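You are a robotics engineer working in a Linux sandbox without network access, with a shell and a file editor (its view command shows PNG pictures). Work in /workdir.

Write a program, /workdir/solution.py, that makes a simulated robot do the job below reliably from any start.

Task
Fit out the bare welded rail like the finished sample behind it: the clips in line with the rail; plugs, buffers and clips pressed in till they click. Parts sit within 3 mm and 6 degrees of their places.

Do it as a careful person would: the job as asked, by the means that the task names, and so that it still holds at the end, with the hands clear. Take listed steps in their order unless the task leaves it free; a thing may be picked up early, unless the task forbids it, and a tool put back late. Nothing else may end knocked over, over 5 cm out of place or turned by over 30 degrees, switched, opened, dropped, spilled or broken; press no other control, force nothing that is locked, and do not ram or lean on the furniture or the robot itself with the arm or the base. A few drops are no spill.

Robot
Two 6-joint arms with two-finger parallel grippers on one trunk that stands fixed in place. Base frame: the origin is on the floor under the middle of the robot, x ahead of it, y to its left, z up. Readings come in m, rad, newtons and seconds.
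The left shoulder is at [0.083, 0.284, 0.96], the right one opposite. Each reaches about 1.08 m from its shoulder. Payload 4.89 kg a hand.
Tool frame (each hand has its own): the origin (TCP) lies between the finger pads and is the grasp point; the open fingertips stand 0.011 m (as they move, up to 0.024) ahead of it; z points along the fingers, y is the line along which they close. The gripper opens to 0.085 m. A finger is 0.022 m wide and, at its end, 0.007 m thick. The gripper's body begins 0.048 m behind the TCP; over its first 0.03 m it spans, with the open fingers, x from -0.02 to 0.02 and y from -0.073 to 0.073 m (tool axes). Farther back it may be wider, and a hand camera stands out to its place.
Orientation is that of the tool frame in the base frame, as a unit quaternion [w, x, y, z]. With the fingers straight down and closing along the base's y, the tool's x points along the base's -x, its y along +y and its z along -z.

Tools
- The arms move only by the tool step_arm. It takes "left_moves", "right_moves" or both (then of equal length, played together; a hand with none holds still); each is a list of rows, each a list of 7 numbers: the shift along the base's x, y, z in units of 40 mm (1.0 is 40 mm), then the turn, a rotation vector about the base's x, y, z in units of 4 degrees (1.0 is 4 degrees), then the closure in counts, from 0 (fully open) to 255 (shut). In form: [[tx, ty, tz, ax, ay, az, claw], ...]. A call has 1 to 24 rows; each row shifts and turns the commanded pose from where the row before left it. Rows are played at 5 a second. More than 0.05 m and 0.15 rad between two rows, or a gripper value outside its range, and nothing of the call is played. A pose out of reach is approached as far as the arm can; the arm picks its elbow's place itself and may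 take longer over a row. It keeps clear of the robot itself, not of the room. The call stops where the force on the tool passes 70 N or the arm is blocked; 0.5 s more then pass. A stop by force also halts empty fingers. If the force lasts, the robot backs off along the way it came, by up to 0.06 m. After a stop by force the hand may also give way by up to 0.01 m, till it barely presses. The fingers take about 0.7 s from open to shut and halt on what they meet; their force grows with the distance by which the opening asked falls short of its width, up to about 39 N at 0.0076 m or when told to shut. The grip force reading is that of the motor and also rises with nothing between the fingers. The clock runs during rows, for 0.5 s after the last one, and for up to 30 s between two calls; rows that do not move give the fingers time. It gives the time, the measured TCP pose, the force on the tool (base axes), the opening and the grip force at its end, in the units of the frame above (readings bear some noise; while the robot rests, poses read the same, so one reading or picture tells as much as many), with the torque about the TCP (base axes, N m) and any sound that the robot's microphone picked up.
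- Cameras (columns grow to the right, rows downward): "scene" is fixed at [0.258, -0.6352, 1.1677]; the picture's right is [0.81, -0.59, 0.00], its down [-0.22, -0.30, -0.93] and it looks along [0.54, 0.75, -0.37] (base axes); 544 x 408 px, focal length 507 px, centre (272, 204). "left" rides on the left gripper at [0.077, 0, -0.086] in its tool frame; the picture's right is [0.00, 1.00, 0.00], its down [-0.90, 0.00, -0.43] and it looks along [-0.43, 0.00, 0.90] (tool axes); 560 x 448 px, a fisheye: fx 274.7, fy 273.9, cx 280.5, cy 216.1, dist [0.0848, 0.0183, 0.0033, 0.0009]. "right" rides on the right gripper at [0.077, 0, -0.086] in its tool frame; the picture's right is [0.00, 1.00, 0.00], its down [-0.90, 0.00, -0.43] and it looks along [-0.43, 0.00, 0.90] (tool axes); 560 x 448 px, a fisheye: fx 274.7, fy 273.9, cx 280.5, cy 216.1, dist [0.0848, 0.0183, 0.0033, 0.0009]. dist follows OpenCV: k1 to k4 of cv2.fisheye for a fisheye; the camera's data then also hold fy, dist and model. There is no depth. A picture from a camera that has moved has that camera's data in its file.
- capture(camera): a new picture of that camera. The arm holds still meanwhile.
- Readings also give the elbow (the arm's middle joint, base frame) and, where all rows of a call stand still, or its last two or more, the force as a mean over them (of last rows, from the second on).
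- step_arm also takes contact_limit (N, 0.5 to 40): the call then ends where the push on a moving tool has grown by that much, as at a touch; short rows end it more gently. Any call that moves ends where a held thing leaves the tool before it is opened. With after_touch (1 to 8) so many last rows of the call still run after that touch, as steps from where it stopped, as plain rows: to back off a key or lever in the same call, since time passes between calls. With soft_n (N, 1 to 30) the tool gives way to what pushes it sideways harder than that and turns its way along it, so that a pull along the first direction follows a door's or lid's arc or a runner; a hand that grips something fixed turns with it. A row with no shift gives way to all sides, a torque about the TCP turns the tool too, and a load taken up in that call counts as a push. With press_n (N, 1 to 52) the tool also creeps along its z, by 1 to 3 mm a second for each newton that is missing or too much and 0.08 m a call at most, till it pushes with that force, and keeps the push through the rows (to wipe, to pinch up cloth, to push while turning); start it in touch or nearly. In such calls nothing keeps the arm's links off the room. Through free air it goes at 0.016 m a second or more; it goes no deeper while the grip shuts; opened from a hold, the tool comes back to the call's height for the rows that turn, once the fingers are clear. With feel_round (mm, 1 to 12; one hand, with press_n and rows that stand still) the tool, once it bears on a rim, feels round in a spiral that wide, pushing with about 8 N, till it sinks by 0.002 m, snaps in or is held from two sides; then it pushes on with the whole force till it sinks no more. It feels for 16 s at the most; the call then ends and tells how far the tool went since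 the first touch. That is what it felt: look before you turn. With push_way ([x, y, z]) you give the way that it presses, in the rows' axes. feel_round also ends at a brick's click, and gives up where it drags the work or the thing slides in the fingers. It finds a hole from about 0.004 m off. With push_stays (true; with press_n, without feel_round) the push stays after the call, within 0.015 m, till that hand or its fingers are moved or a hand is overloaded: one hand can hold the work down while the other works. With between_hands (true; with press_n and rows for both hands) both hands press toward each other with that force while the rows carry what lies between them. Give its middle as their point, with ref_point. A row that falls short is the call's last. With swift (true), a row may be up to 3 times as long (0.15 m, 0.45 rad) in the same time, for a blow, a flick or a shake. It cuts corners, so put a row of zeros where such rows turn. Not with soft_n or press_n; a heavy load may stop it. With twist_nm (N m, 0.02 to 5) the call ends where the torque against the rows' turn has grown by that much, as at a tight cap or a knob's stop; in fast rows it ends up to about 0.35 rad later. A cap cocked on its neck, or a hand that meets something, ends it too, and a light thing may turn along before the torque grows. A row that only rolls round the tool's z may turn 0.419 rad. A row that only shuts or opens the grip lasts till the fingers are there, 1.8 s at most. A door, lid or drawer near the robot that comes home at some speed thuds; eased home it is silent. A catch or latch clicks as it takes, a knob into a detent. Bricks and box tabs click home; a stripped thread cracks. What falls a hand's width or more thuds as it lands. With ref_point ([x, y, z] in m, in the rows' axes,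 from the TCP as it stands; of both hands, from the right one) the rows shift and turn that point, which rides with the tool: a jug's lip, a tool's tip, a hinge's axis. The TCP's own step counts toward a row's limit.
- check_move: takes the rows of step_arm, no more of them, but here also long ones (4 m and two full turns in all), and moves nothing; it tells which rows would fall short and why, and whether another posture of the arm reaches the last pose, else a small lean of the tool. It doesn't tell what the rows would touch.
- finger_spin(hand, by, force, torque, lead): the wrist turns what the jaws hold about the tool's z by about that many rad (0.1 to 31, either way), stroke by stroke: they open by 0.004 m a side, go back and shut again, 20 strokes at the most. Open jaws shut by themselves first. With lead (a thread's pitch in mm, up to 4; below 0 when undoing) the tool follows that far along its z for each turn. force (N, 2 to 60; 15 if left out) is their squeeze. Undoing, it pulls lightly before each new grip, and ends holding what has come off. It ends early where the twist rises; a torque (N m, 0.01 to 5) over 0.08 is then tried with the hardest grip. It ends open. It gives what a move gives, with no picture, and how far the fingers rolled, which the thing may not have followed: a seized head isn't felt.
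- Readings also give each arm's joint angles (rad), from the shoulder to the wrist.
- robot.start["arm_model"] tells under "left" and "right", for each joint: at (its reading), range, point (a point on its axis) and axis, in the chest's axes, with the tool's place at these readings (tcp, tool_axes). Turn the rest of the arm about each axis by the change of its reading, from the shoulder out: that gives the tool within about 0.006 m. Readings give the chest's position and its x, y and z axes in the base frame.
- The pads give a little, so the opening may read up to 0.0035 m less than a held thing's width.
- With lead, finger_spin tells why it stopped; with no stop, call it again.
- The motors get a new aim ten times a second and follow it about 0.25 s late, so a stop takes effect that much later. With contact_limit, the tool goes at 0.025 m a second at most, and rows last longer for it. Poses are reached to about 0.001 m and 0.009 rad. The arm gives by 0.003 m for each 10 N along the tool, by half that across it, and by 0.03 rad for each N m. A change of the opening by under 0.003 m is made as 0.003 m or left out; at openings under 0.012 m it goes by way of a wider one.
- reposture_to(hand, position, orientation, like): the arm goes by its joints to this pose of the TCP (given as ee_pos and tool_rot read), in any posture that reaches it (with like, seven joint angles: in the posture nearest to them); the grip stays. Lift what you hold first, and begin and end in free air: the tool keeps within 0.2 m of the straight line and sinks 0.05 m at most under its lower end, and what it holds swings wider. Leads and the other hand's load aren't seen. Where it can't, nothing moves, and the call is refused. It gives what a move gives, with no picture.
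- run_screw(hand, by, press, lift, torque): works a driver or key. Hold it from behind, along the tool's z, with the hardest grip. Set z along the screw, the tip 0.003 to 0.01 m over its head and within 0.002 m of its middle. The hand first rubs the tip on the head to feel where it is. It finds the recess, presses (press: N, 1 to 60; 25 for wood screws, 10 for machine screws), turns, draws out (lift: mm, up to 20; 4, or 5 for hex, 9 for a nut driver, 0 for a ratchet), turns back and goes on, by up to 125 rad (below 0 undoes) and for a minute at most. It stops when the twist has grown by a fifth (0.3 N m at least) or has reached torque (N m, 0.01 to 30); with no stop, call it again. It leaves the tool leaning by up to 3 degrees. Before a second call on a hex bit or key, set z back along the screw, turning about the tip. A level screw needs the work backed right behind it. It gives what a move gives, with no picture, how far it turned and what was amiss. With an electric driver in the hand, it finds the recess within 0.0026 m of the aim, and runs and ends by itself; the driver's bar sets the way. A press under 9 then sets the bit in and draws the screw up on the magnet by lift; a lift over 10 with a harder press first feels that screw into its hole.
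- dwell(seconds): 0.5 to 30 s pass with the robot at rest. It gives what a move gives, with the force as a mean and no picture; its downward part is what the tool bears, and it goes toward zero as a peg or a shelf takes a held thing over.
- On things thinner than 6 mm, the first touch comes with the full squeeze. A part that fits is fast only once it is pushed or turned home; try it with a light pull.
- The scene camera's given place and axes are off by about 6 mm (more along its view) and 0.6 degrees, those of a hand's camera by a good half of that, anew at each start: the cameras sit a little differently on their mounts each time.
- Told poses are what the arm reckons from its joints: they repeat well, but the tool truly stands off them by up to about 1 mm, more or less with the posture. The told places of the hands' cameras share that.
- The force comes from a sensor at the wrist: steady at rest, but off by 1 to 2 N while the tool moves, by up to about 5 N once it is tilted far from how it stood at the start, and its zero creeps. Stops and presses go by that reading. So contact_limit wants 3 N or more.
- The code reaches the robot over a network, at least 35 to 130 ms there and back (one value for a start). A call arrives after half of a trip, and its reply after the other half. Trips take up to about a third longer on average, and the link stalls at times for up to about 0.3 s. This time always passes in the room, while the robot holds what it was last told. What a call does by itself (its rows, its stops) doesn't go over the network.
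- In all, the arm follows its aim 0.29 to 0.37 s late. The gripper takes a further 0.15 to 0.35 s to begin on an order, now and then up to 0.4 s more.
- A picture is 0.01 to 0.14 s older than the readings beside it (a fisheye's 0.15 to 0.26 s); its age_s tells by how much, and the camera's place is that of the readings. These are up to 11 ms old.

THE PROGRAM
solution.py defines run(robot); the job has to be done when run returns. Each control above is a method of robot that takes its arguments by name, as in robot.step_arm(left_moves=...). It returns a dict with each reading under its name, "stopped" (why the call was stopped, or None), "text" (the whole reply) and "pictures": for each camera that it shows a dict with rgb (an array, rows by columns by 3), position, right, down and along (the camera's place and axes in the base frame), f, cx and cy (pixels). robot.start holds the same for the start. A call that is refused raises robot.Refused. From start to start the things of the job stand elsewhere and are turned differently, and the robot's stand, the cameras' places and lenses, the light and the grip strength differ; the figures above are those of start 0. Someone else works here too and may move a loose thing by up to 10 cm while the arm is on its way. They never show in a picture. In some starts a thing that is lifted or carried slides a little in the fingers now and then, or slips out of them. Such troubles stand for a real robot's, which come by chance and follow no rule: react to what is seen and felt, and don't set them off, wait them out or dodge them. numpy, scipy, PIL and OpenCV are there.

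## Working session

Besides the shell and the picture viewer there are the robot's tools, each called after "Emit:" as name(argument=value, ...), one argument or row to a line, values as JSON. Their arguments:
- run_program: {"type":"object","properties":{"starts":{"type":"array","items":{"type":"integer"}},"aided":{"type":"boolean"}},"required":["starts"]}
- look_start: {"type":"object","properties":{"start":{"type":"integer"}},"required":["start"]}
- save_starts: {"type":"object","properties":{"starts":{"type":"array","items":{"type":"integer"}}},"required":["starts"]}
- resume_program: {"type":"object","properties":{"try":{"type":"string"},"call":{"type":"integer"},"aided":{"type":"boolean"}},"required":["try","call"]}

Start 0 reads:
time: 0.0
left_ee_pos: [0.6486, 0.3831, 1.0994]
left_tool_rot: [0.0, 0.001, 1.0, 0.0]
left_force: [0.0, 0.0, 0.0]
left_ft_torque: [0.0, 0.0, 0.0]
left_grip_width: 0.0851
left_grip_force: 0.1
left_joint angles: [-0.168, 0.199, 0.0, 1.461, 1.66, 1.571, -0.169]
left_elbow: [0.1439, 0.427, 1.3769]
right_ee_pos: [0.5763, -0.2104, 1.0851]
right_tool_rot: [0.001, 0.0, 1.0, -0.001]
right_force: [0.0, 0.0, 0.0]
right_ft_torque: [0.0, 0.0, 0.0]
right_grip_width: 0.0851
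right_grip_force: 0.1
right_joint angles: [0.143, 0.124, 0.0, 1.587, 1.712, 1.573, 0.143]
right_elbow: [0.111, -0.406, 1.382]
chest position: [-0.0001, 0.0, 0.9601]
chest axes: [[1.0, -0.0004, 0.0], [0.0004, 1.0, 0.0], [0.0, 0.0, 1.0]]
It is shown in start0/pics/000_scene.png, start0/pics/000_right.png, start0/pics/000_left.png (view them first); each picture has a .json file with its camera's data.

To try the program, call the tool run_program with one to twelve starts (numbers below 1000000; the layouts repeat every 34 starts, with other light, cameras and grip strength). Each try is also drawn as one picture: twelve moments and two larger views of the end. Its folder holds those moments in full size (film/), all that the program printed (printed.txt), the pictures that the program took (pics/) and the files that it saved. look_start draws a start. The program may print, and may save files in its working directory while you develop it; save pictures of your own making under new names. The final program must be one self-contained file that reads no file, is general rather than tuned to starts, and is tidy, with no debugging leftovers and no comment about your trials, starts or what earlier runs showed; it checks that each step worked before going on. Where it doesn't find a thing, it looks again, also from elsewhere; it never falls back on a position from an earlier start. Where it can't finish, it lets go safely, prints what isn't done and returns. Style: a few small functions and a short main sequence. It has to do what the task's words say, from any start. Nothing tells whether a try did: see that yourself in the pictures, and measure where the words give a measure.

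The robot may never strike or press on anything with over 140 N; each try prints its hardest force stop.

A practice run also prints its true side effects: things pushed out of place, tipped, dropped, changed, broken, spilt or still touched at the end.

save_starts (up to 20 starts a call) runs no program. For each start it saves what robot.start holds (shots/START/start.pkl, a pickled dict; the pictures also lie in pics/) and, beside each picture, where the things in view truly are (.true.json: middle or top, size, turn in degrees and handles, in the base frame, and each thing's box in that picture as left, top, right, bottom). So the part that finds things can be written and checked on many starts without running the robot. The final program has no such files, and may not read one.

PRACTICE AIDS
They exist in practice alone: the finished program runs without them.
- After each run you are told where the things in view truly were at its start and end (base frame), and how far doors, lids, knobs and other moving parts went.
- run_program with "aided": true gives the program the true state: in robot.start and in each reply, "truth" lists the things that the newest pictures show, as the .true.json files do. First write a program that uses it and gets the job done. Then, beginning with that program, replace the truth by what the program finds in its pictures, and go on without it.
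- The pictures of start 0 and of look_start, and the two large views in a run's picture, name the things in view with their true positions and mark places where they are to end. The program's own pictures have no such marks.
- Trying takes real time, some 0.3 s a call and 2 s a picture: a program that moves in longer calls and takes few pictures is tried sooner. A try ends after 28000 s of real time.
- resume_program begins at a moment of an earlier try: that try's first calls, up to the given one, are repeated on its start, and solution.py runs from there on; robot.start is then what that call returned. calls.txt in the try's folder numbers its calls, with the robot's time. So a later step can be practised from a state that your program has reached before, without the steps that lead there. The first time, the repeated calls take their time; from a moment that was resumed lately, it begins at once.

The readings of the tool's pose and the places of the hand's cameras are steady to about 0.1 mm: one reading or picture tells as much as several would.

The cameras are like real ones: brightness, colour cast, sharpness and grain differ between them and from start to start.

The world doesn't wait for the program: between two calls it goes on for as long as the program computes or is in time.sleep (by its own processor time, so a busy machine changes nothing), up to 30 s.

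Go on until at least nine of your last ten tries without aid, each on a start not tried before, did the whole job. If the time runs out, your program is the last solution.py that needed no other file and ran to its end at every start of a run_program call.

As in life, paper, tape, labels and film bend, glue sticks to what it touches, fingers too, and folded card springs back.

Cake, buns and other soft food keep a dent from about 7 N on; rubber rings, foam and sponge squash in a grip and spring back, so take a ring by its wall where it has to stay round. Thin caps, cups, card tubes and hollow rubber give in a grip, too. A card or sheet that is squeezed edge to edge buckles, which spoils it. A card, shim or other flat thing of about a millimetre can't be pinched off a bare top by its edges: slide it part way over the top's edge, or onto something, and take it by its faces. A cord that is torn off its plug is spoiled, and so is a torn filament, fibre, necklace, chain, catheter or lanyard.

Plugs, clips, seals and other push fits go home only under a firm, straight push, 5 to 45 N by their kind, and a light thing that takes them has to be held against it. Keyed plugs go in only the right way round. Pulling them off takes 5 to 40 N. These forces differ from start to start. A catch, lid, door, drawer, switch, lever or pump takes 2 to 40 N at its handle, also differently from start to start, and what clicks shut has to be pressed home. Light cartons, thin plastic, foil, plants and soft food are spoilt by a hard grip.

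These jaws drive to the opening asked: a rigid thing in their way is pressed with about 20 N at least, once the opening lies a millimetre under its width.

```bash
cd /workdir; ls -laR . | head -50; for f in start0/pics/*.json; do echo $f; cat $f; echo; done; nproc; free -g; python3 -c "import cv2, scipy, numpy; print(cv2.__version__, scipy.__version__, numpy.__version__)"
```

```text
.:
total 16
drwxr-xr-x  4 agent agent 4096 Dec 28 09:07 .
drwxr-xr-x 22 root  root  4096 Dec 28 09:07 ..
drwxr-xr-x  2 agent agent 4096 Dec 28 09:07 pics
drwxr-xr-x  3 agent agent 4096 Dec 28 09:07 start0

./pics:
total 8
drwxr-xr-x 2 agent agent 4096 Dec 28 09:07 .
drwxr-xr-x 4 agent agent 4096 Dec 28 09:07 ..

./start0:
total 12
drwxr-xr-x 3 agent agent 4096 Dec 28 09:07 .
drwxr-xr-x 4 agent agent 4096 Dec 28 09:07 ..
drwxr-xr-x 2 agent agent 4096 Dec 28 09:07 pics

./start0/pics:
total 956
drwxr-xr-x 2 agent agent   4096 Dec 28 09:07 .
drwxr-xr-x 3 agent agent   4096 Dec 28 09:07 ..
-rw-r--r-- 1 agent agent    272 Jan  1  1970 000_left.json
-rw-r--r-- 1 agent agent 294295 Jan  1  1970 000_left.png
-rw-r--r-- 1 agent agent    267 Jan  1  1970 000_right.json
-rw-r--r-- 1 agent agent 320816 Jan  1  1970 000_right.png
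-rw-r--r-- 1 agent agent    197 Jan  1  1970 000_scene.json
-rw-r--r-- 1 agent agent 337404 Jan  1  1970 000_scene.png
start0/pics/000_left.json
{"position": [0.5707, 0.3834, 1.1853], "right": [0.0038, 1.0, -0.0021], "down": [0.9023, -0.0025, 0.4311], "along": [0.4311, -0.0036, -0.9023], "f": 274.7, "cx": 280.5, "cy": 216.1, "fy": 273.9, "dist": [0.0848, 0.0183, 0.0033, 0.0009], "model": "fisheye", "age_s": 0.175}
start0/pics/000_right.json
{"position": [0.4996, -0.2102, 1.171], "right": [0.0014, 1.0, -0.0028], "down": [0.9014, 0.0, 0.4331], "along": [0.4331, -0.003, -0.9014], "f": 274.7, "cx": 280.5, "cy": 216.1, "fy": 273.9, "dist": [0.0848, 0.0183, 0.0033, 0.0009], "model": "fisheye", "age_s": 0.178}
start0/pics/000_scene.json
{"position": [0.258, -0.6352, 1.1677], "right": [0.8104, -0.5858, 0.0], "down": [-0.216, -0.2989, -0.9295], "along": [0.5445, 0.7533, -0.3688], "f": 506.6, "cx": 272.0, "cy": 204.0, "age_s": 0.104}
2
               total        used        free      shared  buff/cache   available
Mem:               3           0           3           0           0           3
Swap:              0           0           0
4.12.0 1.16.1 2.3.5
```

View /workdir/start0/pics/000_scene.png

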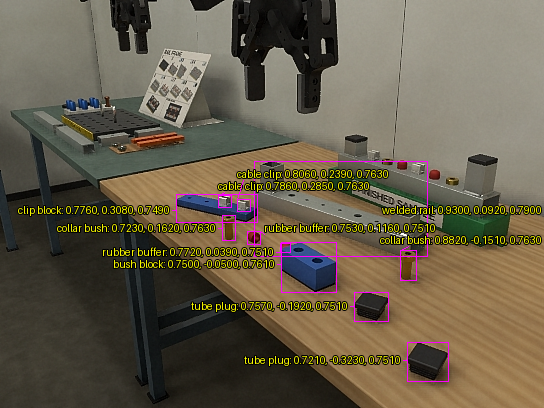

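View /workdir/start0/pics/000_right.png

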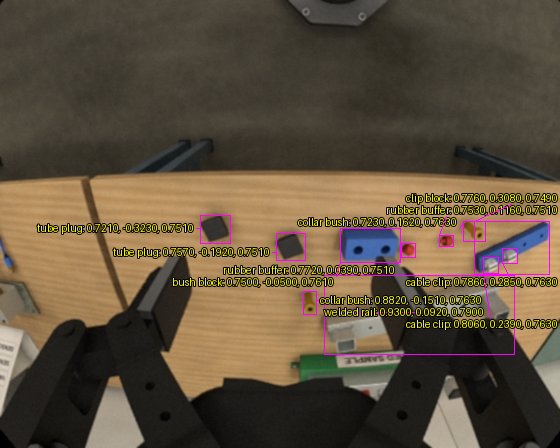

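View /workdir/start0/pics/000_left.png

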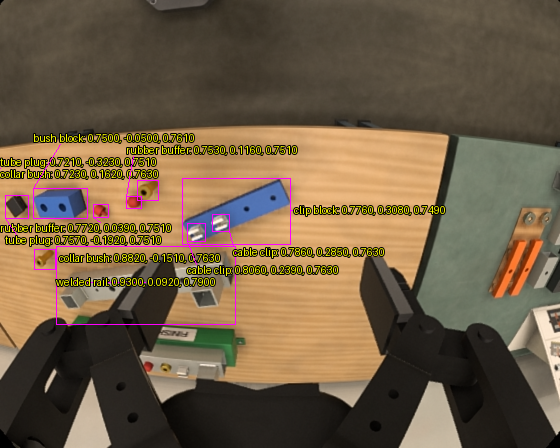

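Emit:
save_starts(
  starts=[0,1,2,3,4,5,6,7,8,9,10,11,12,13,14,15,16,17,18,19],
)

```text
shots/0: start.pkl, pics/000_scene.true.json, pics/000_right.true.json, pics/000_left.true.json
shots/1: start.pkl, pics/000_scene.true.json, pics/000_right.true.json, pics/000_left.true.json
shots/2: start.pkl, pics/000_scene.true.json, pics/000_right.true.json, pics/000_left.true.json
shots/3: start.pkl, pics/000_scene.true.json, pics/000_right.true.json, pics/000_left.true.json
shots/4: start.pkl, pics/000_scene.true.json, pics/000_right.true.json, pics/000_left.true.json
shots/5: start.pkl, pics/000_scene.true.json, pics/000_right.true.json, pics/000_left.true.json
shots/6: start.pkl, pics/000_scene.true.json, pics/000_right.true.json, pics/000_left.true.json
shots/7: start.pkl, pics/000_scene.true.json, pics/000_right.true.json, pics/000_left.true.json
shots/8: start.pkl, pics/000_scene.true.json, pics/000_right.true.json, pics/000_left.true.json
shots/9: start.pkl, pics/000_scene.true.json, pics/000_right.true.json, pics/000_left.true.json
shots/10: start.pkl, pics/000_scene.true.json, pics/000_right.true.json, pics/000_left.true.json
shots/11: start.pkl, pics/000_scene.true.json, pics/000_right.true.json, pics/000_left.true.json
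shots/12: start.pkl, pics/000_scene.true.json, pics/000_right.true.json, pics/000_left.true.json
shots/13: start.pkl, pics/000_scene.true.json, pics/000_right.true.json, pics/000_left.true.json
shots/14: start.pkl, pics/000_scene.true.json, pics/000_right.true.json, pics/000_left.true.json
shots/15: start.pkl, pics/000_scene.true.json, pics/000_right.true.json, pics/000_left.true.json
shots/16: start.pkl, pics/000_scene.true.json, pics/000_right.true.json, pics/000_left.true.json
shots/17: start.pkl, pics/000_scene.true.json, pics/000_right.true.json, pics/000_left.true.json
shots/18: start.pkl, pics/000_scene.true.json, pics/000_right.true.json, pics/000_left.true.json
shots/19: start.pkl, pics/000_scene.true.json, pics/000_right.true.json, pics/000_left.true.json
```

```bash
cd /workdir; ls -R shots | head -40; cat shots/0/pics/*.true.json | head -300
```

```text
shots:
0
1
10
11
12
13
14
15
16
17
18
19
2
3
4
5
6
7
8
9

shots/0:
pics
start.pkl

shots/0/pics:
000_left.json
000_left.png
000_left.true.json
000_right.json
000_right.png
000_right.true.json
000_scene.json
000_scene.png
000_scene.true.json

shots/1:
pics
start.pkl
{"time_s": 0.0, "things": [{"name": "welded rail", "centre": [0.93, 0.092, 0.79], "size": [0.4, 0.06, 0.1], "yaw": 101.0, "tilt": 0, "foot_top_z": [0.74, 0.84], "box": [56, 246, 235, 324]}, {"name": "collar bush", "centre": [0.882, -0.151, 0.763], "size": [0.025, 0.025, 0.046], "yaw": -55.0, "tilt": 0, "foot_top_z": [0.74, 0.786], "box": [34, 249, 55, 269]}, {"name": "collar bush", "centre": [0.723, 0.162, 0.763], "size": [0.025, 0.025, 0.046], "yaw": -54.0, "tilt": 0, "foot_top_z": [0.74, 0.786], "box": [137, 180, 158, 200]}, {"name": "tube plug", "centre": [0.721, -0.323, 0.751], "size": [0.04, 0.04, 0.023], "yaw": -160.0, "tilt": 0, "foot_top_z":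 [0.74, 0.763], "box": [-35, 181, -13, 204]}, {"name": "rubber buffer", "centre": [0.772, 0.039, 0.751], "size": [0.022, 0.022, 0.027], "yaw": -125.0, "tilt": 90, "foot_top_z": [0.74, 0.762], "box": [93, 204, 108, 217]}, {"name": "cable clip", "centre": [0.786, 0.285, 0.763], "size": [0.022, 0.018, 0.03], "yaw": -66.0, "tilt": 0, "foot_top_z": [0.748, 0.778], "box": [212, 214, 229, 231]}, {"name": "tube plug", "centre": [0.757, -0.192, 0.751], "size": [0.04, 0.04, 0.023], "yaw": 114.0, "tilt": 0, "foot_top_z": [0.74, 0.763], "box": [5, 195, 28, 218]}, {"name": "rubber buffer", "centre": [0.753, 0.116, 0.751], "size": [0.022, 0.022, 0.027], "yaw": 93.0, "tilt": 90, "foot_top_z": [0.74, 0.762], "box": [126, 196, 141, 208]}, {"name": "cable clip", "centre": [0.806, 0.239, 0.763], "size": [0.022, 0.018, 0.03], "yaw": -66.0, "tilt": 0, "foot_top_z": [0.748, 0.778], "box": [187, 223, 205, 241]}, {"name": "clip block", "centre": [0.776, 0.308, 0.749], "size": [0.194, 0.044, 0.018], "yaw": -66.0, "tilt": 0, "foot_top_z": [0.74, 0.758], "box": [182, 178, 290, 244]}, {"name": "bush block", "centre": [0.75, -0.05, 0.761], "size": [0.094, 0.044, 0.042], "yaw": -90.0, "tilt": 0, "foot_top_z": [0.74, 0.782], "box": [33, 188, 87, 218]}]}{"time_s": 0.0, "things": [{"name": "welded rail", "centre": [0.93, 0.092, 0.79], "size": [0.4, 0.06, 0.1], "yaw": 101.0, "tilt": 0, "foot_top_z": [0.74, 0.84], "box": [324, 275, 514, 354]}, {"name": "collar bush", "centre": [0.882, -0.151, 0.763], "size": [0.025, 0.025, 0.046], "yaw": -55.0, "tilt": 0, "foot_top_z": [0.74, 0.786], "box": [303, 291, 316, 314]}, {"name": "collar bush", "centre": [0.723, 0.162, 0.763], "size": [0.025, 0.025, 0.046], "yaw": -54.0, "tilt": 0, "foot_top_z": [0.74, 0.786], "box": [463, 221, 485, 241]}, {"name": "tube plug", "centre":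 [0.721, -0.323, 0.751], "size": [0.04, 0.04, 0.023], "yaw": -160.0, "tilt": 0, "foot_top_z": [0.74, 0.763], "box": [200, 215, 230, 243]}, {"name": "rubber buffer", "centre": [0.772, 0.039, 0.751], "size": [0.022, 0.022, 0.027], "yaw": -125.0, "tilt": 90, "foot_top_z": [0.74, 0.762], "box": [401, 243, 415, 257]}, {"name": "cable clip", "centre": [0.786, 0.285, 0.763], "size": [0.022, 0.018, 0.03], "yaw": -66.0, "tilt": 0, "foot_top_z": [0.748, 0.778], "box": [502, 248, 517, 263]}, {"name": "tube plug", "centre": [0.757, -0.192, 0.751], "size": [0.04, 0.04, 0.023], "yaw": 114.0, "tilt": 0, "foot_top_z": [0.74, 0.763], "box": [276, 233, 305, 260]}, {"name": "rubber buffer", "centre": [0.753, 0.116, 0.751], "size": [0.022, 0.022, 0.027], "yaw": 93.0, "tilt": 90, "foot_top_z": [0.74, 0.762], "box": [439, 235, 453, 246]}, {"name": "cable clip", "centre": [0.806, 0.239, 0.763], "size": [0.022, 0.018, 0.03], "yaw": -66.0, "tilt": 0, "foot_top_z": [0.748, 0.778], "box": [483, 257, 498, 273]}, {"name": "clip block", "centre": [0.776, 0.308, 0.749], "size": [0.194, 0.044, 0.018], "yaw": -66.0, "tilt": 0, "foot_top_z": [0.74, 0.758], "box": [474, 221, 549, 274]}, {"name": "bush block", "centre": [0.75, -0.05, 0.761], "size": [0.094, 0.044, 0.042], "yaw": -90.0, "tilt": 0, "foot_top_z": [0.74, 0.782], "box": [340, 228, 400, 262]}]}{"time_s": 0.0, "things": [{"name": "welded rail", "centre": [0.93, 0.092, 0.79], "size": [0.4, 0.06, 0.1], "yaw": 101.0, "tilt": 0, "foot_top_z": [0.74, 0.84], "box": [254, 161, 427, 256]}, {"name": "collar bush", "centre": [0.882, -0.151, 0.763], "size": [0.025, 0.025, 0.046], "yaw": -55.0, "tilt": 0, "foot_top_z": [0.74, 0.786], "box": [400, 250, 416, 280]}, {"name": "collar bush", "centre": [0.723, 0.162, 0.763], "size": [0.025, 0.025, 0.046], "yaw": -54.0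, "tilt": 0, "foot_top_z": [0.74, 0.786], "box": [222, 215, 235, 240]}, {"name": "tube plug", "centre": [0.721, -0.323, 0.751], "size": [0.04, 0.04, 0.023], "yaw": -160.0, "tilt": 0, "foot_top_z": [0.74, 0.763], "box": [407, 342, 448, 381]}, {"name": "rubber buffer", "centre": [0.772, 0.039, 0.751], "size": [0.022, 0.022, 0.027], "yaw": -125.0, "tilt": 90, "foot_top_z": [0.74, 0.762], "box": [280, 243, 290, 252]}, {"name": "cable clip", "centre": [0.786, 0.285, 0.763], "size": [0.022, 0.018, 0.03], "yaw": -66.0, "tilt": 0, "foot_top_z": [0.748, 0.778], "box": [218, 195, 231, 207]}, {"name": "tube plug", "centre": [0.757, -0.192, 0.751], "size": [0.04, 0.04, 0.023], "yaw": 114.0, "tilt": 0, "foot_top_z": [0.74, 0.763], "box": [354, 292, 388, 321]}, {"name": "rubber buffer", "centre": [0.753, 0.116, 0.751], "size": [0.022, 0.022, 0.027], "yaw": 93.0, "tilt": 90, "foot_top_z": [0.74, 0.762], "box": [247, 231, 260, 244]}, {"name": "cable clip", "centre": [0.806, 0.239, 0.763], "size": [0.022, 0.018, 0.03], "yaw": -66.0, "tilt": 0, "foot_top_z": [0.748, 0.778], "box": [237, 199, 250, 211]}, {"name": "clip block", "centre": [0.776, 0.308, 0.749], "size": [0.194, 0.044, 0.018], "yaw": -66.0, "tilt": 0, "foot_top_z": [0.74, 0.758], "box": [176, 194, 257, 222]}, {"name": "bush block", "centre": [0.75, -0.05, 0.761], "size": [0.094, 0.044, 0.042], "yaw": -90.0, "tilt": 0, "foot_top_z": [0.74, 0.782], "box": [281, 242, 336, 292]}]}
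```

```bash
cd /workdir; cat > tr.py <<'E'
import json,glob,sys,pickle
def truth(s):
    out={}
    for c in ['scene','left','right']:
        d=json.load(open(f'shots/{s}/pics/000_{c}.true.json'))
        for t in d['things']:
            out[(t['name'],tuple(t['centre']))]=t
    return sorted(out.values(),key=lambda t:t['name'])
if __name__=='__main__':
    for s in map(int,sys.argv[1:]):
        d=pickle.load(open(f'shots/{s}/start.pkl','rb'))
        print('---',s, d['left_ee_pos'],d['right_ee_pos'],d['chest position'])
        for t in truth(s):
            print('  ',t['name'],t['centre'],t['size'],t['yaw'],t['tilt'],t['foot_top_z'], {k:v for k,v in t.items() if k not in('name','centre','size','yaw','tilt','foot_top_z','box')} or '')
E
python3 - <<'E'
import pickle
d=pickle.load(open('/workdir/shots/0/start.pkl','rb'))
for k,v in d.items():
    if k=='pictures':
        for c,p in v.items(): print(c,{a:(b if a!='rgb' else b.shape) for a,b in p.items()})
    else: print(k,repr(v))
E
python3 tr.py 1 2 3 4 5 6 7 8 9
```

```text
stopped None
text 'time: 0.0\nleft_ee_pos: [0.6486, 0.3831, 1.0994]\nleft_tool_rot: [0.0, 0.001, 1.0, 0.0]\nleft_force: [0.0, 0.0, 0.0]\nleft_ft_torque: [0.0, 0.0, 0.0]\nleft_grip_width: 0.0851\nleft_grip_force: 0.1\nleft_joint angles: [-0.168, 0.199, 0.0, 1.461, 1.66, 1.571, -0.169]\nleft_elbow: [0.1439, 0.427, 1.3769]\nright_ee_pos: [0.5763, -0.2104, 1.0851]\nright_tool_rot: [0.001, 0.0, 1.0, -0.001]\nright_force: [0.0, 0.0, 0.0]\nright_ft_torque: [0.0, 0.0, 0.0]\nright_grip_width: 0.0851\nright_grip_force: 0.1\nright_joint angles: [0.143, 0.124, 0.0, 1.587, 1.712, 1.573, 0.143]\nright_elbow: [0.111, -0.406, 1.382]\nchest position: [-0.0001, 0.0, 0.9601]\nchest axes: [[1.0, -0.0004, 0.0], [0.0004, 1.0, 0.0], [0.0, 0.0, 1.0]]'
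time 0.0
left_ee_pos [0.6486, 0.3831, 1.0994]
left_tool_rot [0.0, 0.001, 1.0, 0.0]
left_force [0.0, 0.0, 0.0]
left_ft_torque [0.0, 0.0, 0.0]
left_grip_width 0.0851
left_grip_force 0.1
left_joint angles [-0.168, 0.199, 0.0, 1.461, 1.66, 1.571, -0.169]
left_elbow [0.1439, 0.427, 1.3769]
right_ee_pos [0.5763, -0.2104, 1.0851]
right_tool_rot [0.001, 0.0, 1.0, -0.001]
right_force [0.0, 0.0, 0.0]
right_ft_torque [0.0, 0.0, 0.0]
right_grip_width 0.0851
right_grip_force 0.1
right_joint angles [0.143, 0.124, 0.0, 1.587, 1.712, 1.573, 0.143]
right_elbow [0.111, -0.406, 1.382]
chest position [-0.0001, 0.0, 0.9601]
chest axes [[1.0, -0.0004, 0.0], [0.0004, 1.0, 0.0], [0.0, 0.0, 1.0]]
scene {'position': array([ 0.258 , -0.6352,  1.1677]), 'right': array([ 0.8104, -0.5858,  0.    ]), 'down': array([-0.216 , -0.2989, -0.9295]), 'along': array([ 0.5445,  0.7533, -0.3688]), 'f': 506.6, 'cx': 272.0, 'cy': 204.0, 'age_s': 0.104, 'rgb': (408, 544, 3)}
right {'position': array([ 0.4996, -0.2102,  1.171 ]), 'right': array([ 0.0014,  1.    , -0.0028]), 'down': array([0.9014, 0.    , 0.4331]), 'along': array([ 0.4331, -0.003 , -0.9014]), 'f': 274.7, 'cx': 280.5, 'cy': 216.1, 'fy': 273.9, 'dist': array([0.0848, 0.0183, 0.0033, 0.0009]), 'model': 'fisheye', 'age_s': 0.178, 'rgb': (448, 560, 3)}
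left {'position': array([0.5707, 0.3834, 1.1853]), 'right': array([ 0.0038,  1.    , -0.0021]), 'down': array([ 0.9023, -0.0025,  0.4311]), 'along': array([ 0.4311, -0.0036, -0.9023]), 'f': 274.7, 'cx': 280.5, 'cy': 216.1, 'fy': 273.9, 'dist': array([0.0848, 0.0183, 0.0033, 0.0009]), 'model': 'fisheye', 'age_s': 0.175, 'rgb': (448, 560, 3)}
arm_model {'left': {'at': [-0.16755, 0.19862, 0.0, 1.46154, 1.65963, 1.57027, -0.16965], 'range': [[-2.96706, 2.96706], [-1.65806, 1.95477], [0.0, 0.0], [0.03491, 2.86234], [-1.15192, 4.76475], [-2.96706, 2.96706], [-3.05433, 3.05433]], 'point': [[0.06, 0.42, 0.0], [0.083, 0.2839, 0.0], [0.083, 0.2839, 0.0], [0.1439, 0.4271, 0.4166], [0.5288, 0.4922, 0.3816], [0.55, 0.367, 0.3816], [0.6485, 0.3836, 0.2816]], 'axis': [[0.0, 0.0, -1.0], [-0.1667, 0.986, 0.0], [0.0, 0.0, 0.0], [-0.1667, 0.986, 0.0], [0.1667, -0.986, 0.0], [0.986, 0.1667, -0.0006], [0.0005, 0.0005, 1.0]], 'slides': [False, False, False, False, False, False, False], 'tcp': [0.6485, 0.3835, 0.1395], 'tool_axes': [[-1.0, 0.0022, 0.0005], [0.0022, 1.0, -0.0005], [-0.0005, -0.0005, -1.0]]}, 'right': {'at': [0.14382, 0.12392, 0.0, 1.58703, 1.71234, 1.57254, 0.14347], 'range': [[-2.96706, 2.96706], [-1.65806, 1.95477], [0.0, 0.0], [0.03491, 2.86234], [-1.15192, 4.76475], [-2.96706, 2.96706], [-3.05433, 3.05433]], 'point': [[0.06, -0.42, 0.0], [0.0402, -0.2834, 0.0], [0.0402, -0.2834, 0.0], [0.111, -0.4055, 0.4217], [0.4951, -0.3499, 0.367], [0.4769, -0.2242, 0.367], [0.5761, -0.21, 0.2672]], 'axis': [[0.0, 0.0, 1.0], [-0.1434, 0.9897, 0.0], [0.0, 0.0, 0.0], [-0.1434, 0.9897, 0.0], [0.1434, -0.9897, 0.0], [-0.9897, -0.1434, -0.0014], [0.0016, -0.0015, -1.0]], 'slides': [False, False, False, False, False, False, False], 'tcp': [0.5763, -0.2102, 0.1251], 'tool_axes': [[-1.0, -0.0003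, -0.0016], [-0.0003, 1.0, -0.0015], [0.0016, -0.0015, -1.0]]}}
--- 1 [0.5262, 0.1935, 1.0512] [0.6097, -0.2609, 1.014] [0.0003, -0.0001, 0.9601]
   bush block [0.7, -0.15, 0.761] [0.094, 0.044, 0.042] -90.0 0 [0.74, 0.782] 
   cable clip [0.7, 0.125, 0.763] [0.022, 0.018, 0.03] -90.0 0 [0.748, 0.778] 
   cable clip [0.7, 0.075, 0.763] [0.022, 0.018, 0.03] -90.0 0 [0.748, 0.778] 
   clip block [0.7, 0.15, 0.749] [0.194, 0.044, 0.018] -90.0 0 [0.74, 0.758] 
   collar bush [0.817, 0.03, 0.763] [0.025, 0.025, 0.046] -179.0 0 [0.74, 0.786] 
   collar bush [0.694, -0.042, 0.763] [0.025, 0.025, 0.046] 163.0 0 [0.74, 0.786] 
   rubber buffer [0.827, 0.11, 0.751] [0.022, 0.022, 0.027] 43.0 90 [0.74, 0.762] 
   rubber buffer [0.767, 0.254, 0.751] [0.022, 0.022, 0.027] -19.0 90 [0.74, 0.762] 
   tube plug [0.627, 0.06, 0.751] [0.04, 0.04, 0.023] 58.0 0 [0.74, 0.763] 
   tube plug [0.768, -0.139, 0.751] [0.04, 0.04, 0.023] 173.0 0 [0.74, 0.763] 
   welded rail [0.897, -0.008, 0.79] [0.4, 0.06, 0.1] 89.0 0 [0.74, 0.84] 
--- 2 [0.661, 0.3072, 1.055] [0.6726, -0.2627, 1.0195] [0.0001, -0.0, 0.9601]
   bush block [0.7, -0.1, 0.761] [0.094, 0.044, 0.042] -90.0 0 [0.74, 0.782] 
   cable clip [0.767, 0.255, 0.763] [0.022, 0.018, 0.03] -93.0 0 [0.748, 0.778] 
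   cable clip [0.765, 0.205, 0.763] [0.022, 0.018, 0.03] -93.0 0 [0.748, 0.778] 
   clip block [0.769, 0.28, 0.749] [0.194, 0.044, 0.018] -93.0 0 [0.74, 0.758] 
   collar bush [0.7, -0.356, 0.763] [0.025, 0.025, 0.046] 127.0 0 [0.74, 0.786] 
   collar bush [0.634, -0.279, 0.763] [0.025, 0.025, 0.046] -34.0 0 [0.74, 0.786] 
   rubber buffer [0.708, 0.04, 0.751] [0.022, 0.022, 0.027] -152.0 90 [0.74, 0.762] 
   rubber buffer [0.769, -0.116, 0.751] [0.022, 0.022, 0.027] -65.0 90 [0.74, 0.762] 
   tube plug [0.767, 0.026, 0.751] [0.04, 0.04, 0.023] -81.0 0 [0.74, 0.763] 
   tube plug [0.657, -0.195, 0.751] [0.04, 0.04, 0.023] -13.0 0 [0.74, 0.763] 
   welded rail [0.87, 0.035, 0.79] [0.4, 0.06, 0.1] -95.0 0 [0.74, 0.84] 
--- 3 [0.5189, 0.2112, 1.082] [0.542, -0.241, 1.0296] [0.0001, -0.0001, 0.9601]
   bush block [0.8, -0.15, 0.761] [0.094, 0.044, 0.042] -90.0 0 [0.74, 0.782] 
   cable clip [0.761, 0.147, 0.763] [0.022, 0.018, 0.03] -81.0 0 [0.748, 0.778] 
   cable clip [0.806, 0.009, 0.749] [0.022, 0.018, 0.03] -67.0 90 [0.74, 0.758] 
   clip block [0.757, 0.172, 0.749] [0.194, 0.044, 0.018] -81.0 0 [0.74, 0.758] 
   collar bush [0.738, -0.024, 0.763] [0.025, 0.025, 0.046] -43.0 0 [0.74, 0.786] 
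   collar bush [0.863, -0.033, 0.763] [0.025, 0.025, 0.046] 21.0 0 [0.74, 0.786] 
   rubber buffer [0.863, 0.257, 0.751] [0.022, 0.022, 0.027] 137.0 90 [0.74, 0.762] 
   rubber buffer [0.886, 0.079, 0.751] [0.022, 0.022, 0.027] 130.0 90 [0.74, 0.762] 
   tube plug [0.864, -0.217, 0.751] [0.04, 0.04, 0.023] 63.0 0 [0.74, 0.763] 
   tube plug [0.735, -0.352, 0.751] [0.04, 0.04, 0.023] -174.0 0 [0.74, 0.763] 
   welded rail [0.985, -0.022, 0.79] [0.4, 0.06, 0.1] -97.0 0 [0.74, 0.84] 
--- 4 [0.6923, 0.3341, 1.0519] [0.553, -0.0923, 1.0415] [-0.0, -0.0, 0.96]
   bush block [0.7, -0.05, 0.761] [0.094, 0.044, 0.042] -90.0 0 [0.74, 0.782] 
   cable clip [0.817, 0.303, 0.763] [0.022, 0.018, 0.03] -75.0 0 [0.748, 0.778] 
   cable clip [0.767, 0.196, 0.749] [0.022, 0.018, 0.03] 63.0 90 [0.74, 0.758] 
   clip block [0.811, 0.327, 0.749] [0.194, 0.044, 0.018] -75.0 0 [0.74, 0.758] 
   collar bush [0.706, 0.231, 0.763] [0.025, 0.025, 0.046] -42.0 0 [0.74, 0.786] 
   collar bush [0.705, 0.178, 0.763] [0.025, 0.025, 0.046] -145.0 0 [0.74, 0.786] 
   rubber buffer [0.708, 0.41, 0.751] [0.022, 0.022, 0.027] 38.0 90 [0.74, 0.762] 
   rubber buffer [0.626, -0.073, 0.751] [0.022, 0.022, 0.027] 74.0 90 [0.74, 0.762] 
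   tube plug [0.746, -0.176, 0.751] [0.04, 0.04, 0.023] 23.0 0 [0.74, 0.763] 
   tube plug [0.643, -0.168, 0.751] [0.04, 0.04, 0.023] 172.0 0 [0.74, 0.763] 
   welded rail [0.855, 0.011, 0.79] [0.4, 0.06, 0.1] -91.0 0 [0.74, 0.84] 
--- 5 [0.5171, 0.2946, 1.0147] [0.5993, -0.2866, 1.0421] [-0.0001, 0.0, 0.9601]
   bush block [0.7, -0.05, 0.761] [0.094, 0.044, 0.042] -90.0 0 [0.74, 0.782] 
   cable clip [0.713, 0.249, 0.763] [0.022, 0.018, 0.03] -108.0 0 [0.748, 0.778] 
   cable clip [0.722, 0.126, 0.749] [0.022, 0.018, 0.03] -59.0 90 [0.74, 0.758] 
   clip block [0.72, 0.273, 0.749] [0.194, 0.044, 0.018] -108.0 0 [0.74, 0.758] 
   collar bush [0.657, 0.079, 0.763] [0.025, 0.025, 0.046] 123.0 0 [0.74, 0.786] 
   collar bush [0.754, 0.008, 0.763] [0.025, 0.025, 0.046] -89.0 0 [0.74, 0.786] 
   rubber buffer [0.807, 0.036, 0.751] [0.022, 0.022, 0.027] -128.0 90 [0.74, 0.762] 
   rubber buffer [0.625, -0.079, 0.751] [0.022, 0.022, 0.027] 46.0 90 [0.74, 0.762] 
   tube plug [0.639, -0.242, 0.751] [0.04, 0.04, 0.023] 14.0 0 [0.74, 0.763] 
   tube plug [0.774, -0.146, 0.751] [0.04, 0.04, 0.023] -69.0 0 [0.74, 0.763] 
   welded rail [0.887, 0.055, 0.79] [0.4, 0.06, 0.1] -90.0 0 [0.74, 0.84] 
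--- 6 [0.6524, 0.1801, 1.0174] [0.6214, -0.3058, 1.0824] [-0.0001, 0.0001, 0.96]
   bush block [0.7, -0.15, 0.761] [0.094, 0.044, 0.042] -90.0 0 [0.74, 0.782] 
   cable clip [0.742, 0.166, 0.763] [0.022, 0.018, 0.03] -101.0 0 [0.748, 0.778] 
   cable clip [0.692, -0.031, 0.749] [0.022, 0.018, 0.03] 56.0 90 [0.74, 0.758] 
   clip block [0.747, 0.19, 0.749] [0.194, 0.044, 0.018] -101.0 0 [0.74, 0.758] 
   collar bush [0.62, -0.138, 0.763] [0.025, 0.025, 0.046] -117.0 0 [0.74, 0.786] 
   collar bush [0.662, -0.25, 0.763] [0.025, 0.025, 0.046] 30.0 0 [0.74, 0.786] 
   rubber buffer [0.638, 0.268, 0.751] [0.022, 0.022, 0.027] -34.0 90 [0.74, 0.762] 
   rubber buffer [0.818, 0.016, 0.751] [0.022, 0.022, 0.027] -46.0 90 [0.74, 0.762] 
   tube plug [0.902, -0.278, 0.751] [0.04, 0.04, 0.023] 154.0 0 [0.74, 0.763] 
   tube plug [0.76, -0.331, 0.751] [0.04, 0.04, 0.023] 0.0 0 [0.74, 0.763] 
   welded rail [0.901, -0.019, 0.79] [0.4, 0.06, 0.1] 86.0 0 [0.74, 0.84] 
--- 7 [0.6076, 0.197, 1.0601] [0.6453, -0.2948, 1.0007] [0.0001, 0.0001, 0.9599]
   bush block [0.8, -0.15, 0.761] [0.094, 0.044, 0.042] -90.0 0 [0.74, 0.782] 
   cable clip [0.862, 0.051, 0.749] [0.022, 0.018, 0.03] 65.0 90 [0.74, 0.758] 
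   cable clip [0.805, -0.003, 0.749] [0.022, 0.018, 0.03] 109.0 90 [0.74, 0.758] 
   clip block [0.8, 0.15, 0.749] [0.194, 0.044, 0.018] -90.0 0 [0.74, 0.758] 
   collar bush [0.793, -0.06, 0.763] [0.025, 0.025, 0.046] -81.0 0 [0.74, 0.786] 
   collar bush [0.72, 0.019, 0.763] [0.025, 0.025, 0.046] 124.0 0 [0.74, 0.786] 
   rubber buffer [0.916, 0.201, 0.751] [0.022, 0.022, 0.027] -66.0 90 [0.74, 0.762] 
   rubber buffer [0.861, 0.291, 0.751] [0.022, 0.022, 0.027] -79.0 90 [0.74, 0.762] 
   tube plug [0.793, -0.356, 0.751] [0.04, 0.04, 0.023] -110.0 0 [0.74, 0.763] 
   tube plug [0.749, -0.25, 0.751] [0.04, 0.04, 0.023] -31.0 0 [0.74, 0.763] 
   welded rail [0.993, -0.063, 0.79] [0.4, 0.06, 0.1] 103.0 0 [0.74, 0.84] 
--- 8 [0.6177, 0.2902, 1.0268] [0.667, -0.2545, 1.0069] [0.0001, -0.0001, 0.96]
   bush block [0.7, 0.0, 0.761] [0.094, 0.044, 0.042] -90.0 0 [0.74, 0.782] 
   cable clip [0.691, 0.275, 0.763] [0.022, 0.018, 0.03] -106.0 0 [0.748, 0.778] 
   cable clip [0.79, 0.07, 0.749] [0.022, 0.018, 0.03] -70.0 90 [0.74, 0.758] 
   clip block [0.698, 0.299, 0.749] [0.194, 0.044, 0.018] -106.0 0 [0.74, 0.758] 
   collar bush [0.626, 0.01, 0.763] [0.025, 0.025, 0.046] -151.0 0 [0.74, 0.786] 
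   collar bush [0.74, -0.177, 0.763] [0.025, 0.025, 0.046] 133.0 0 [0.74, 0.786] 
   rubber buffer [0.784, 0.393, 0.751] [0.022, 0.022, 0.027] -42.0 90 [0.74, 0.762] 
   rubber buffer [0.61, 0.304, 0.751] [0.022, 0.022, 0.027] -36.0 90 [0.74, 0.762] 
   tube plug [0.785, 0.122, 0.751] [0.04, 0.04, 0.023] 1.0 0 [0.74, 0.763] 
   tube plug [0.879, -0.213, 0.751] [0.04, 0.04, 0.023] -118.0 0 [0.74, 0.763] 
   welded rail [0.89, 0.087, 0.79] [0.4, 0.06, 0.1] -86.0 0 [0.74, 0.84] 
--- 9 [0.6688, 0.2501, 1.0706] [0.571, -0.3019, 1.1085] [-0.0001, -0.0001, 0.9599]
   bush block [0.75, -0.1, 0.761] [0.094, 0.044, 0.042] -90.0 0 [0.74, 0.782] 
   cable clip [0.717, 0.178, 0.763] [0.022, 0.018, 0.03] -67.0 0 [0.748, 0.778] 
   cable clip [0.855, -0.019, 0.749] [0.022, 0.018, 0.03] -107.0 90 [0.74, 0.758] 
   clip block [0.708, 0.201, 0.749] [0.194, 0.044, 0.018] -67.0 0 [0.74, 0.758] 
   collar bush [0.807, 0.043, 0.763] [0.025, 0.025, 0.046] 1.0 0 [0.74, 0.786] 
   collar bush [0.8, -0.203, 0.763] [0.025, 0.025, 0.046] 160.0 0 [0.74, 0.786] 
   rubber buffer [0.827, 0.116, 0.751] [0.022, 0.022, 0.027] -32.0 90 [0.74, 0.762] 
   rubber buffer [0.779, -0.009, 0.751] [0.022, 0.022, 0.027] -51.0 90 [0.74, 0.762] 
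   tube plug [0.955, -0.334, 0.751] [0.04, 0.04, 0.023] 37.0 0 [0.74, 0.763] 
   tube plug [0.71, -0.245, 0.751] [0.04, 0.04, 0.023] 38.0 0 [0.74, 0.763] 
   welded rail [0.954, -0.036, 0.79] [0.4, 0.06, 0.1] 89.0 0 [0.74, 0.84] 
```

```bash
cd /workdir; mkdir -p v; python3 - <<'E'
import cv2, numpy as np
for k in range(2):
    ims=[cv2.imread(f'shots/{s}/pics/000_scene.png') for s in range(k*9,k*9+9)]
    ims=[cv2.resize(i,(544,408)) for i in ims]
    cv2.imwrite(f'v/scenes{k}.png',np.vstack([np.hstack(ims[i*3:i*3+3]) for i in range(3)]))
E
```

```text
(no output)
```

View /workdir/v/scenes0.png

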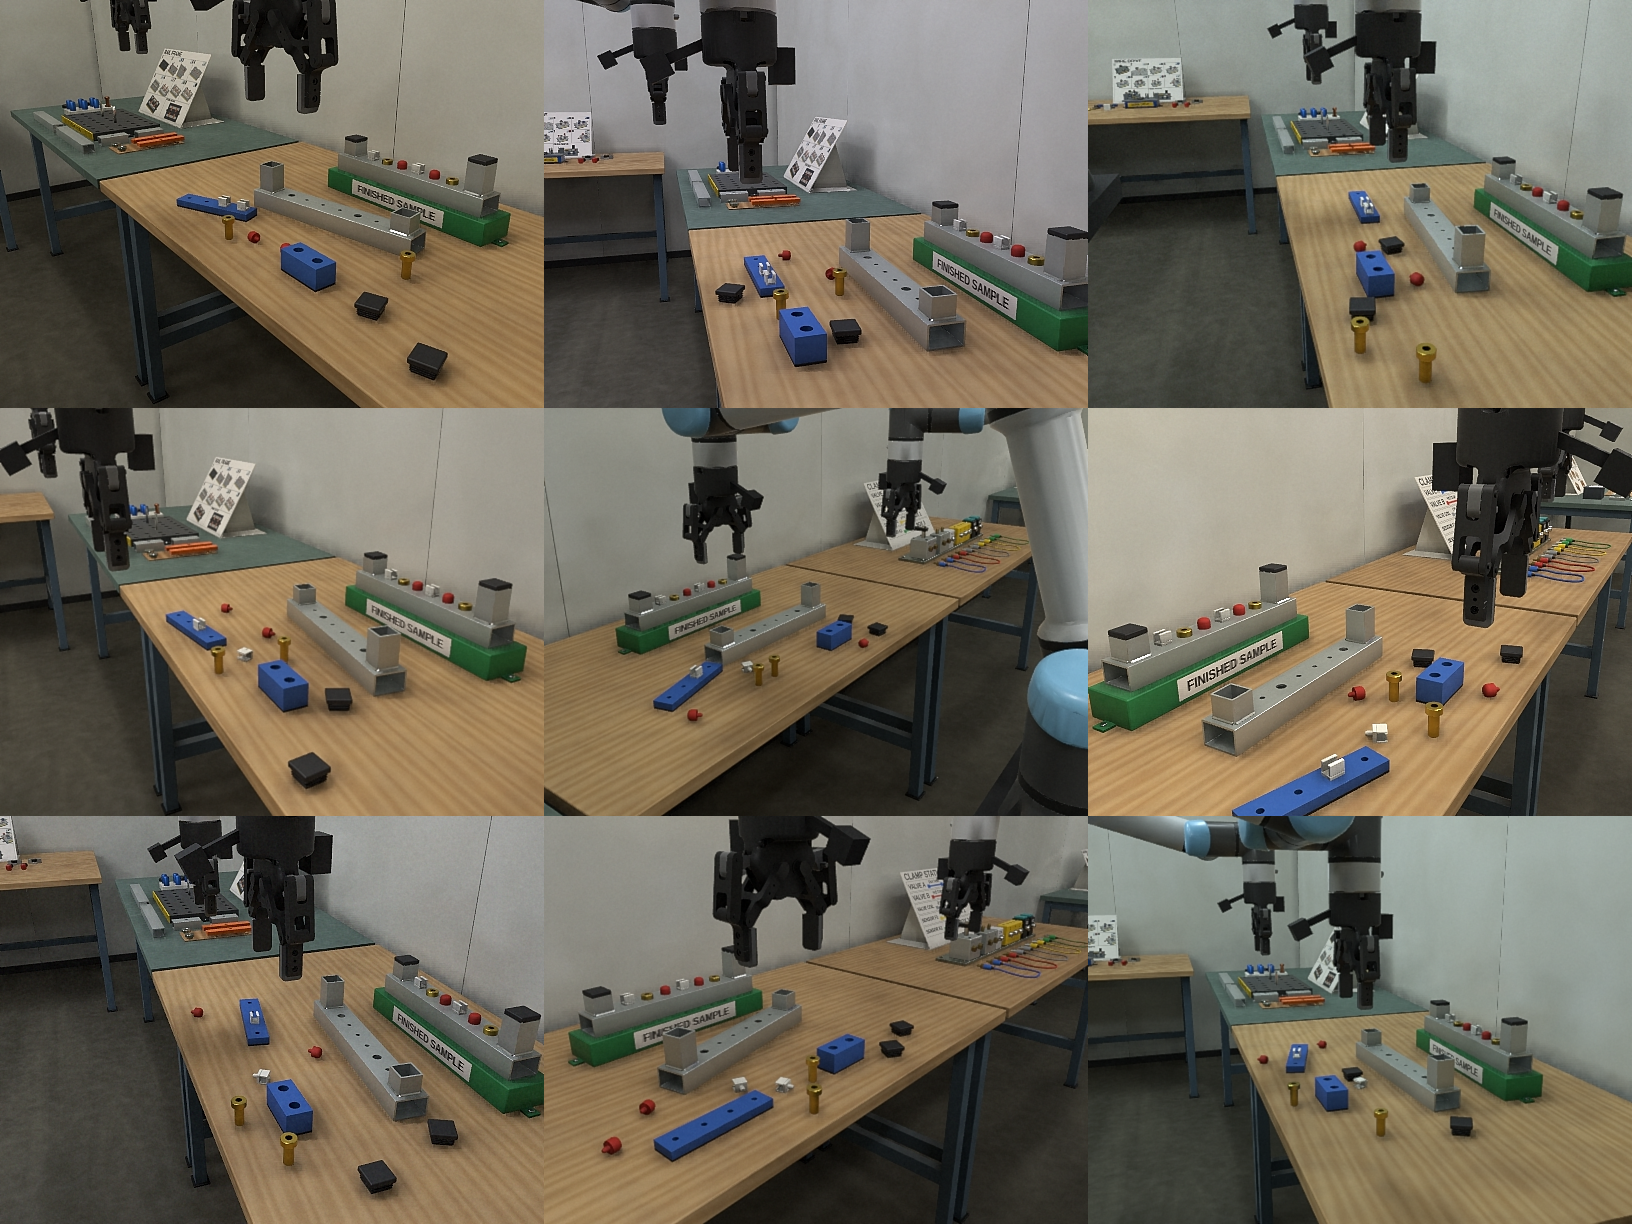

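Emit:
look_start(
  start=5,
)

```text
time: 0.0
left_ee_pos: [0.5171, 0.2946, 1.0147]
left_tool_rot: [0.0, 0.001, 1.0, 0.0]
left_force: [0.0, 0.0, 0.0]
left_ft_torque: [0.0, 0.0, 0.0]
left_grip_width: 0.0853
left_grip_force: 0.1
left_joint angles: [-0.019, -0.038, 0.0, 1.941, 1.902, 1.571, -0.019]
left_elbow: [0.0439, 0.413, 1.3851]
right_ee_pos: [0.5993, -0.2866, 1.0421]
right_tool_rot: [0.0, 0.0, 1.0, 0.0]
right_force: [0.0, 0.0, 0.0]
right_ft_torque: [0.0, 0.0, 0.0]
right_grip_width: 0.0853
right_grip_force: 0.1
right_joint angles: [0.0, 0.141, 0.0, 1.679, 1.82, 1.571, 0.0]
right_elbow: [0.1191, -0.413, 1.3811]
chest position: [-0.0001, 0.0, 0.9601]
chest axes: [[1.0, -0.0004, 0.0], [0.0004, 1.0, 0.0], [0.0, 0.0, 1.0]]
pictures: runs/002_start5/pics/000_scene.png, runs/002_start5/pics/000_right.png, runs/002_start5/pics/000_left.png
```

Emit:
save_starts(
  starts=[20,21,22,23,24,25,26,27,28,29,30,31,32,33],
)

```text
shots/20: start.pkl, pics/000_scene.true.json, pics/000_right.true.json, pics/000_left.true.json
shots/21: start.pkl, pics/000_scene.true.json, pics/000_right.true.json, pics/000_left.true.json
shots/22: start.pkl, pics/000_scene.true.json, pics/000_right.true.json, pics/000_left.true.json
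shots/23: start.pkl, pics/000_scene.true.json, pics/000_right.true.json, pics/000_left.true.json
shots/24: start.pkl, pics/000_scene.true.json, pics/000_right.true.json, pics/000_left.true.json
shots/25: start.pkl, pics/000_scene.true.json, pics/000_right.true.json, pics/000_left.true.json
shots/26: start.pkl, pics/000_scene.true.json, pics/000_right.true.json, pics/000_left.true.json
shots/27: start.pkl, pics/000_scene.true.json, pics/000_right.true.json, pics/000_left.true.json
shots/28: start.pkl, pics/000_scene.true.json, pics/000_right.true.json, pics/000_left.true.json
shots/29: start.pkl, pics/000_scene.true.json, pics/000_right.true.json, pics/000_left.true.json
shots/30: start.pkl, pics/000_scene.true.json, pics/000_right.true.json, pics/000_left.true.json
shots/31: start.pkl, pics/000_scene.true.json, pics/000_right.true.json, pics/000_left.true.json
shots/32: start.pkl, pics/000_scene.true.json, pics/000_right.true.json, pics/000_left.true.json
shots/33: start.pkl, pics/000_scene.true.json, pics/000_right.true.json, pics/000_left.true.json
```

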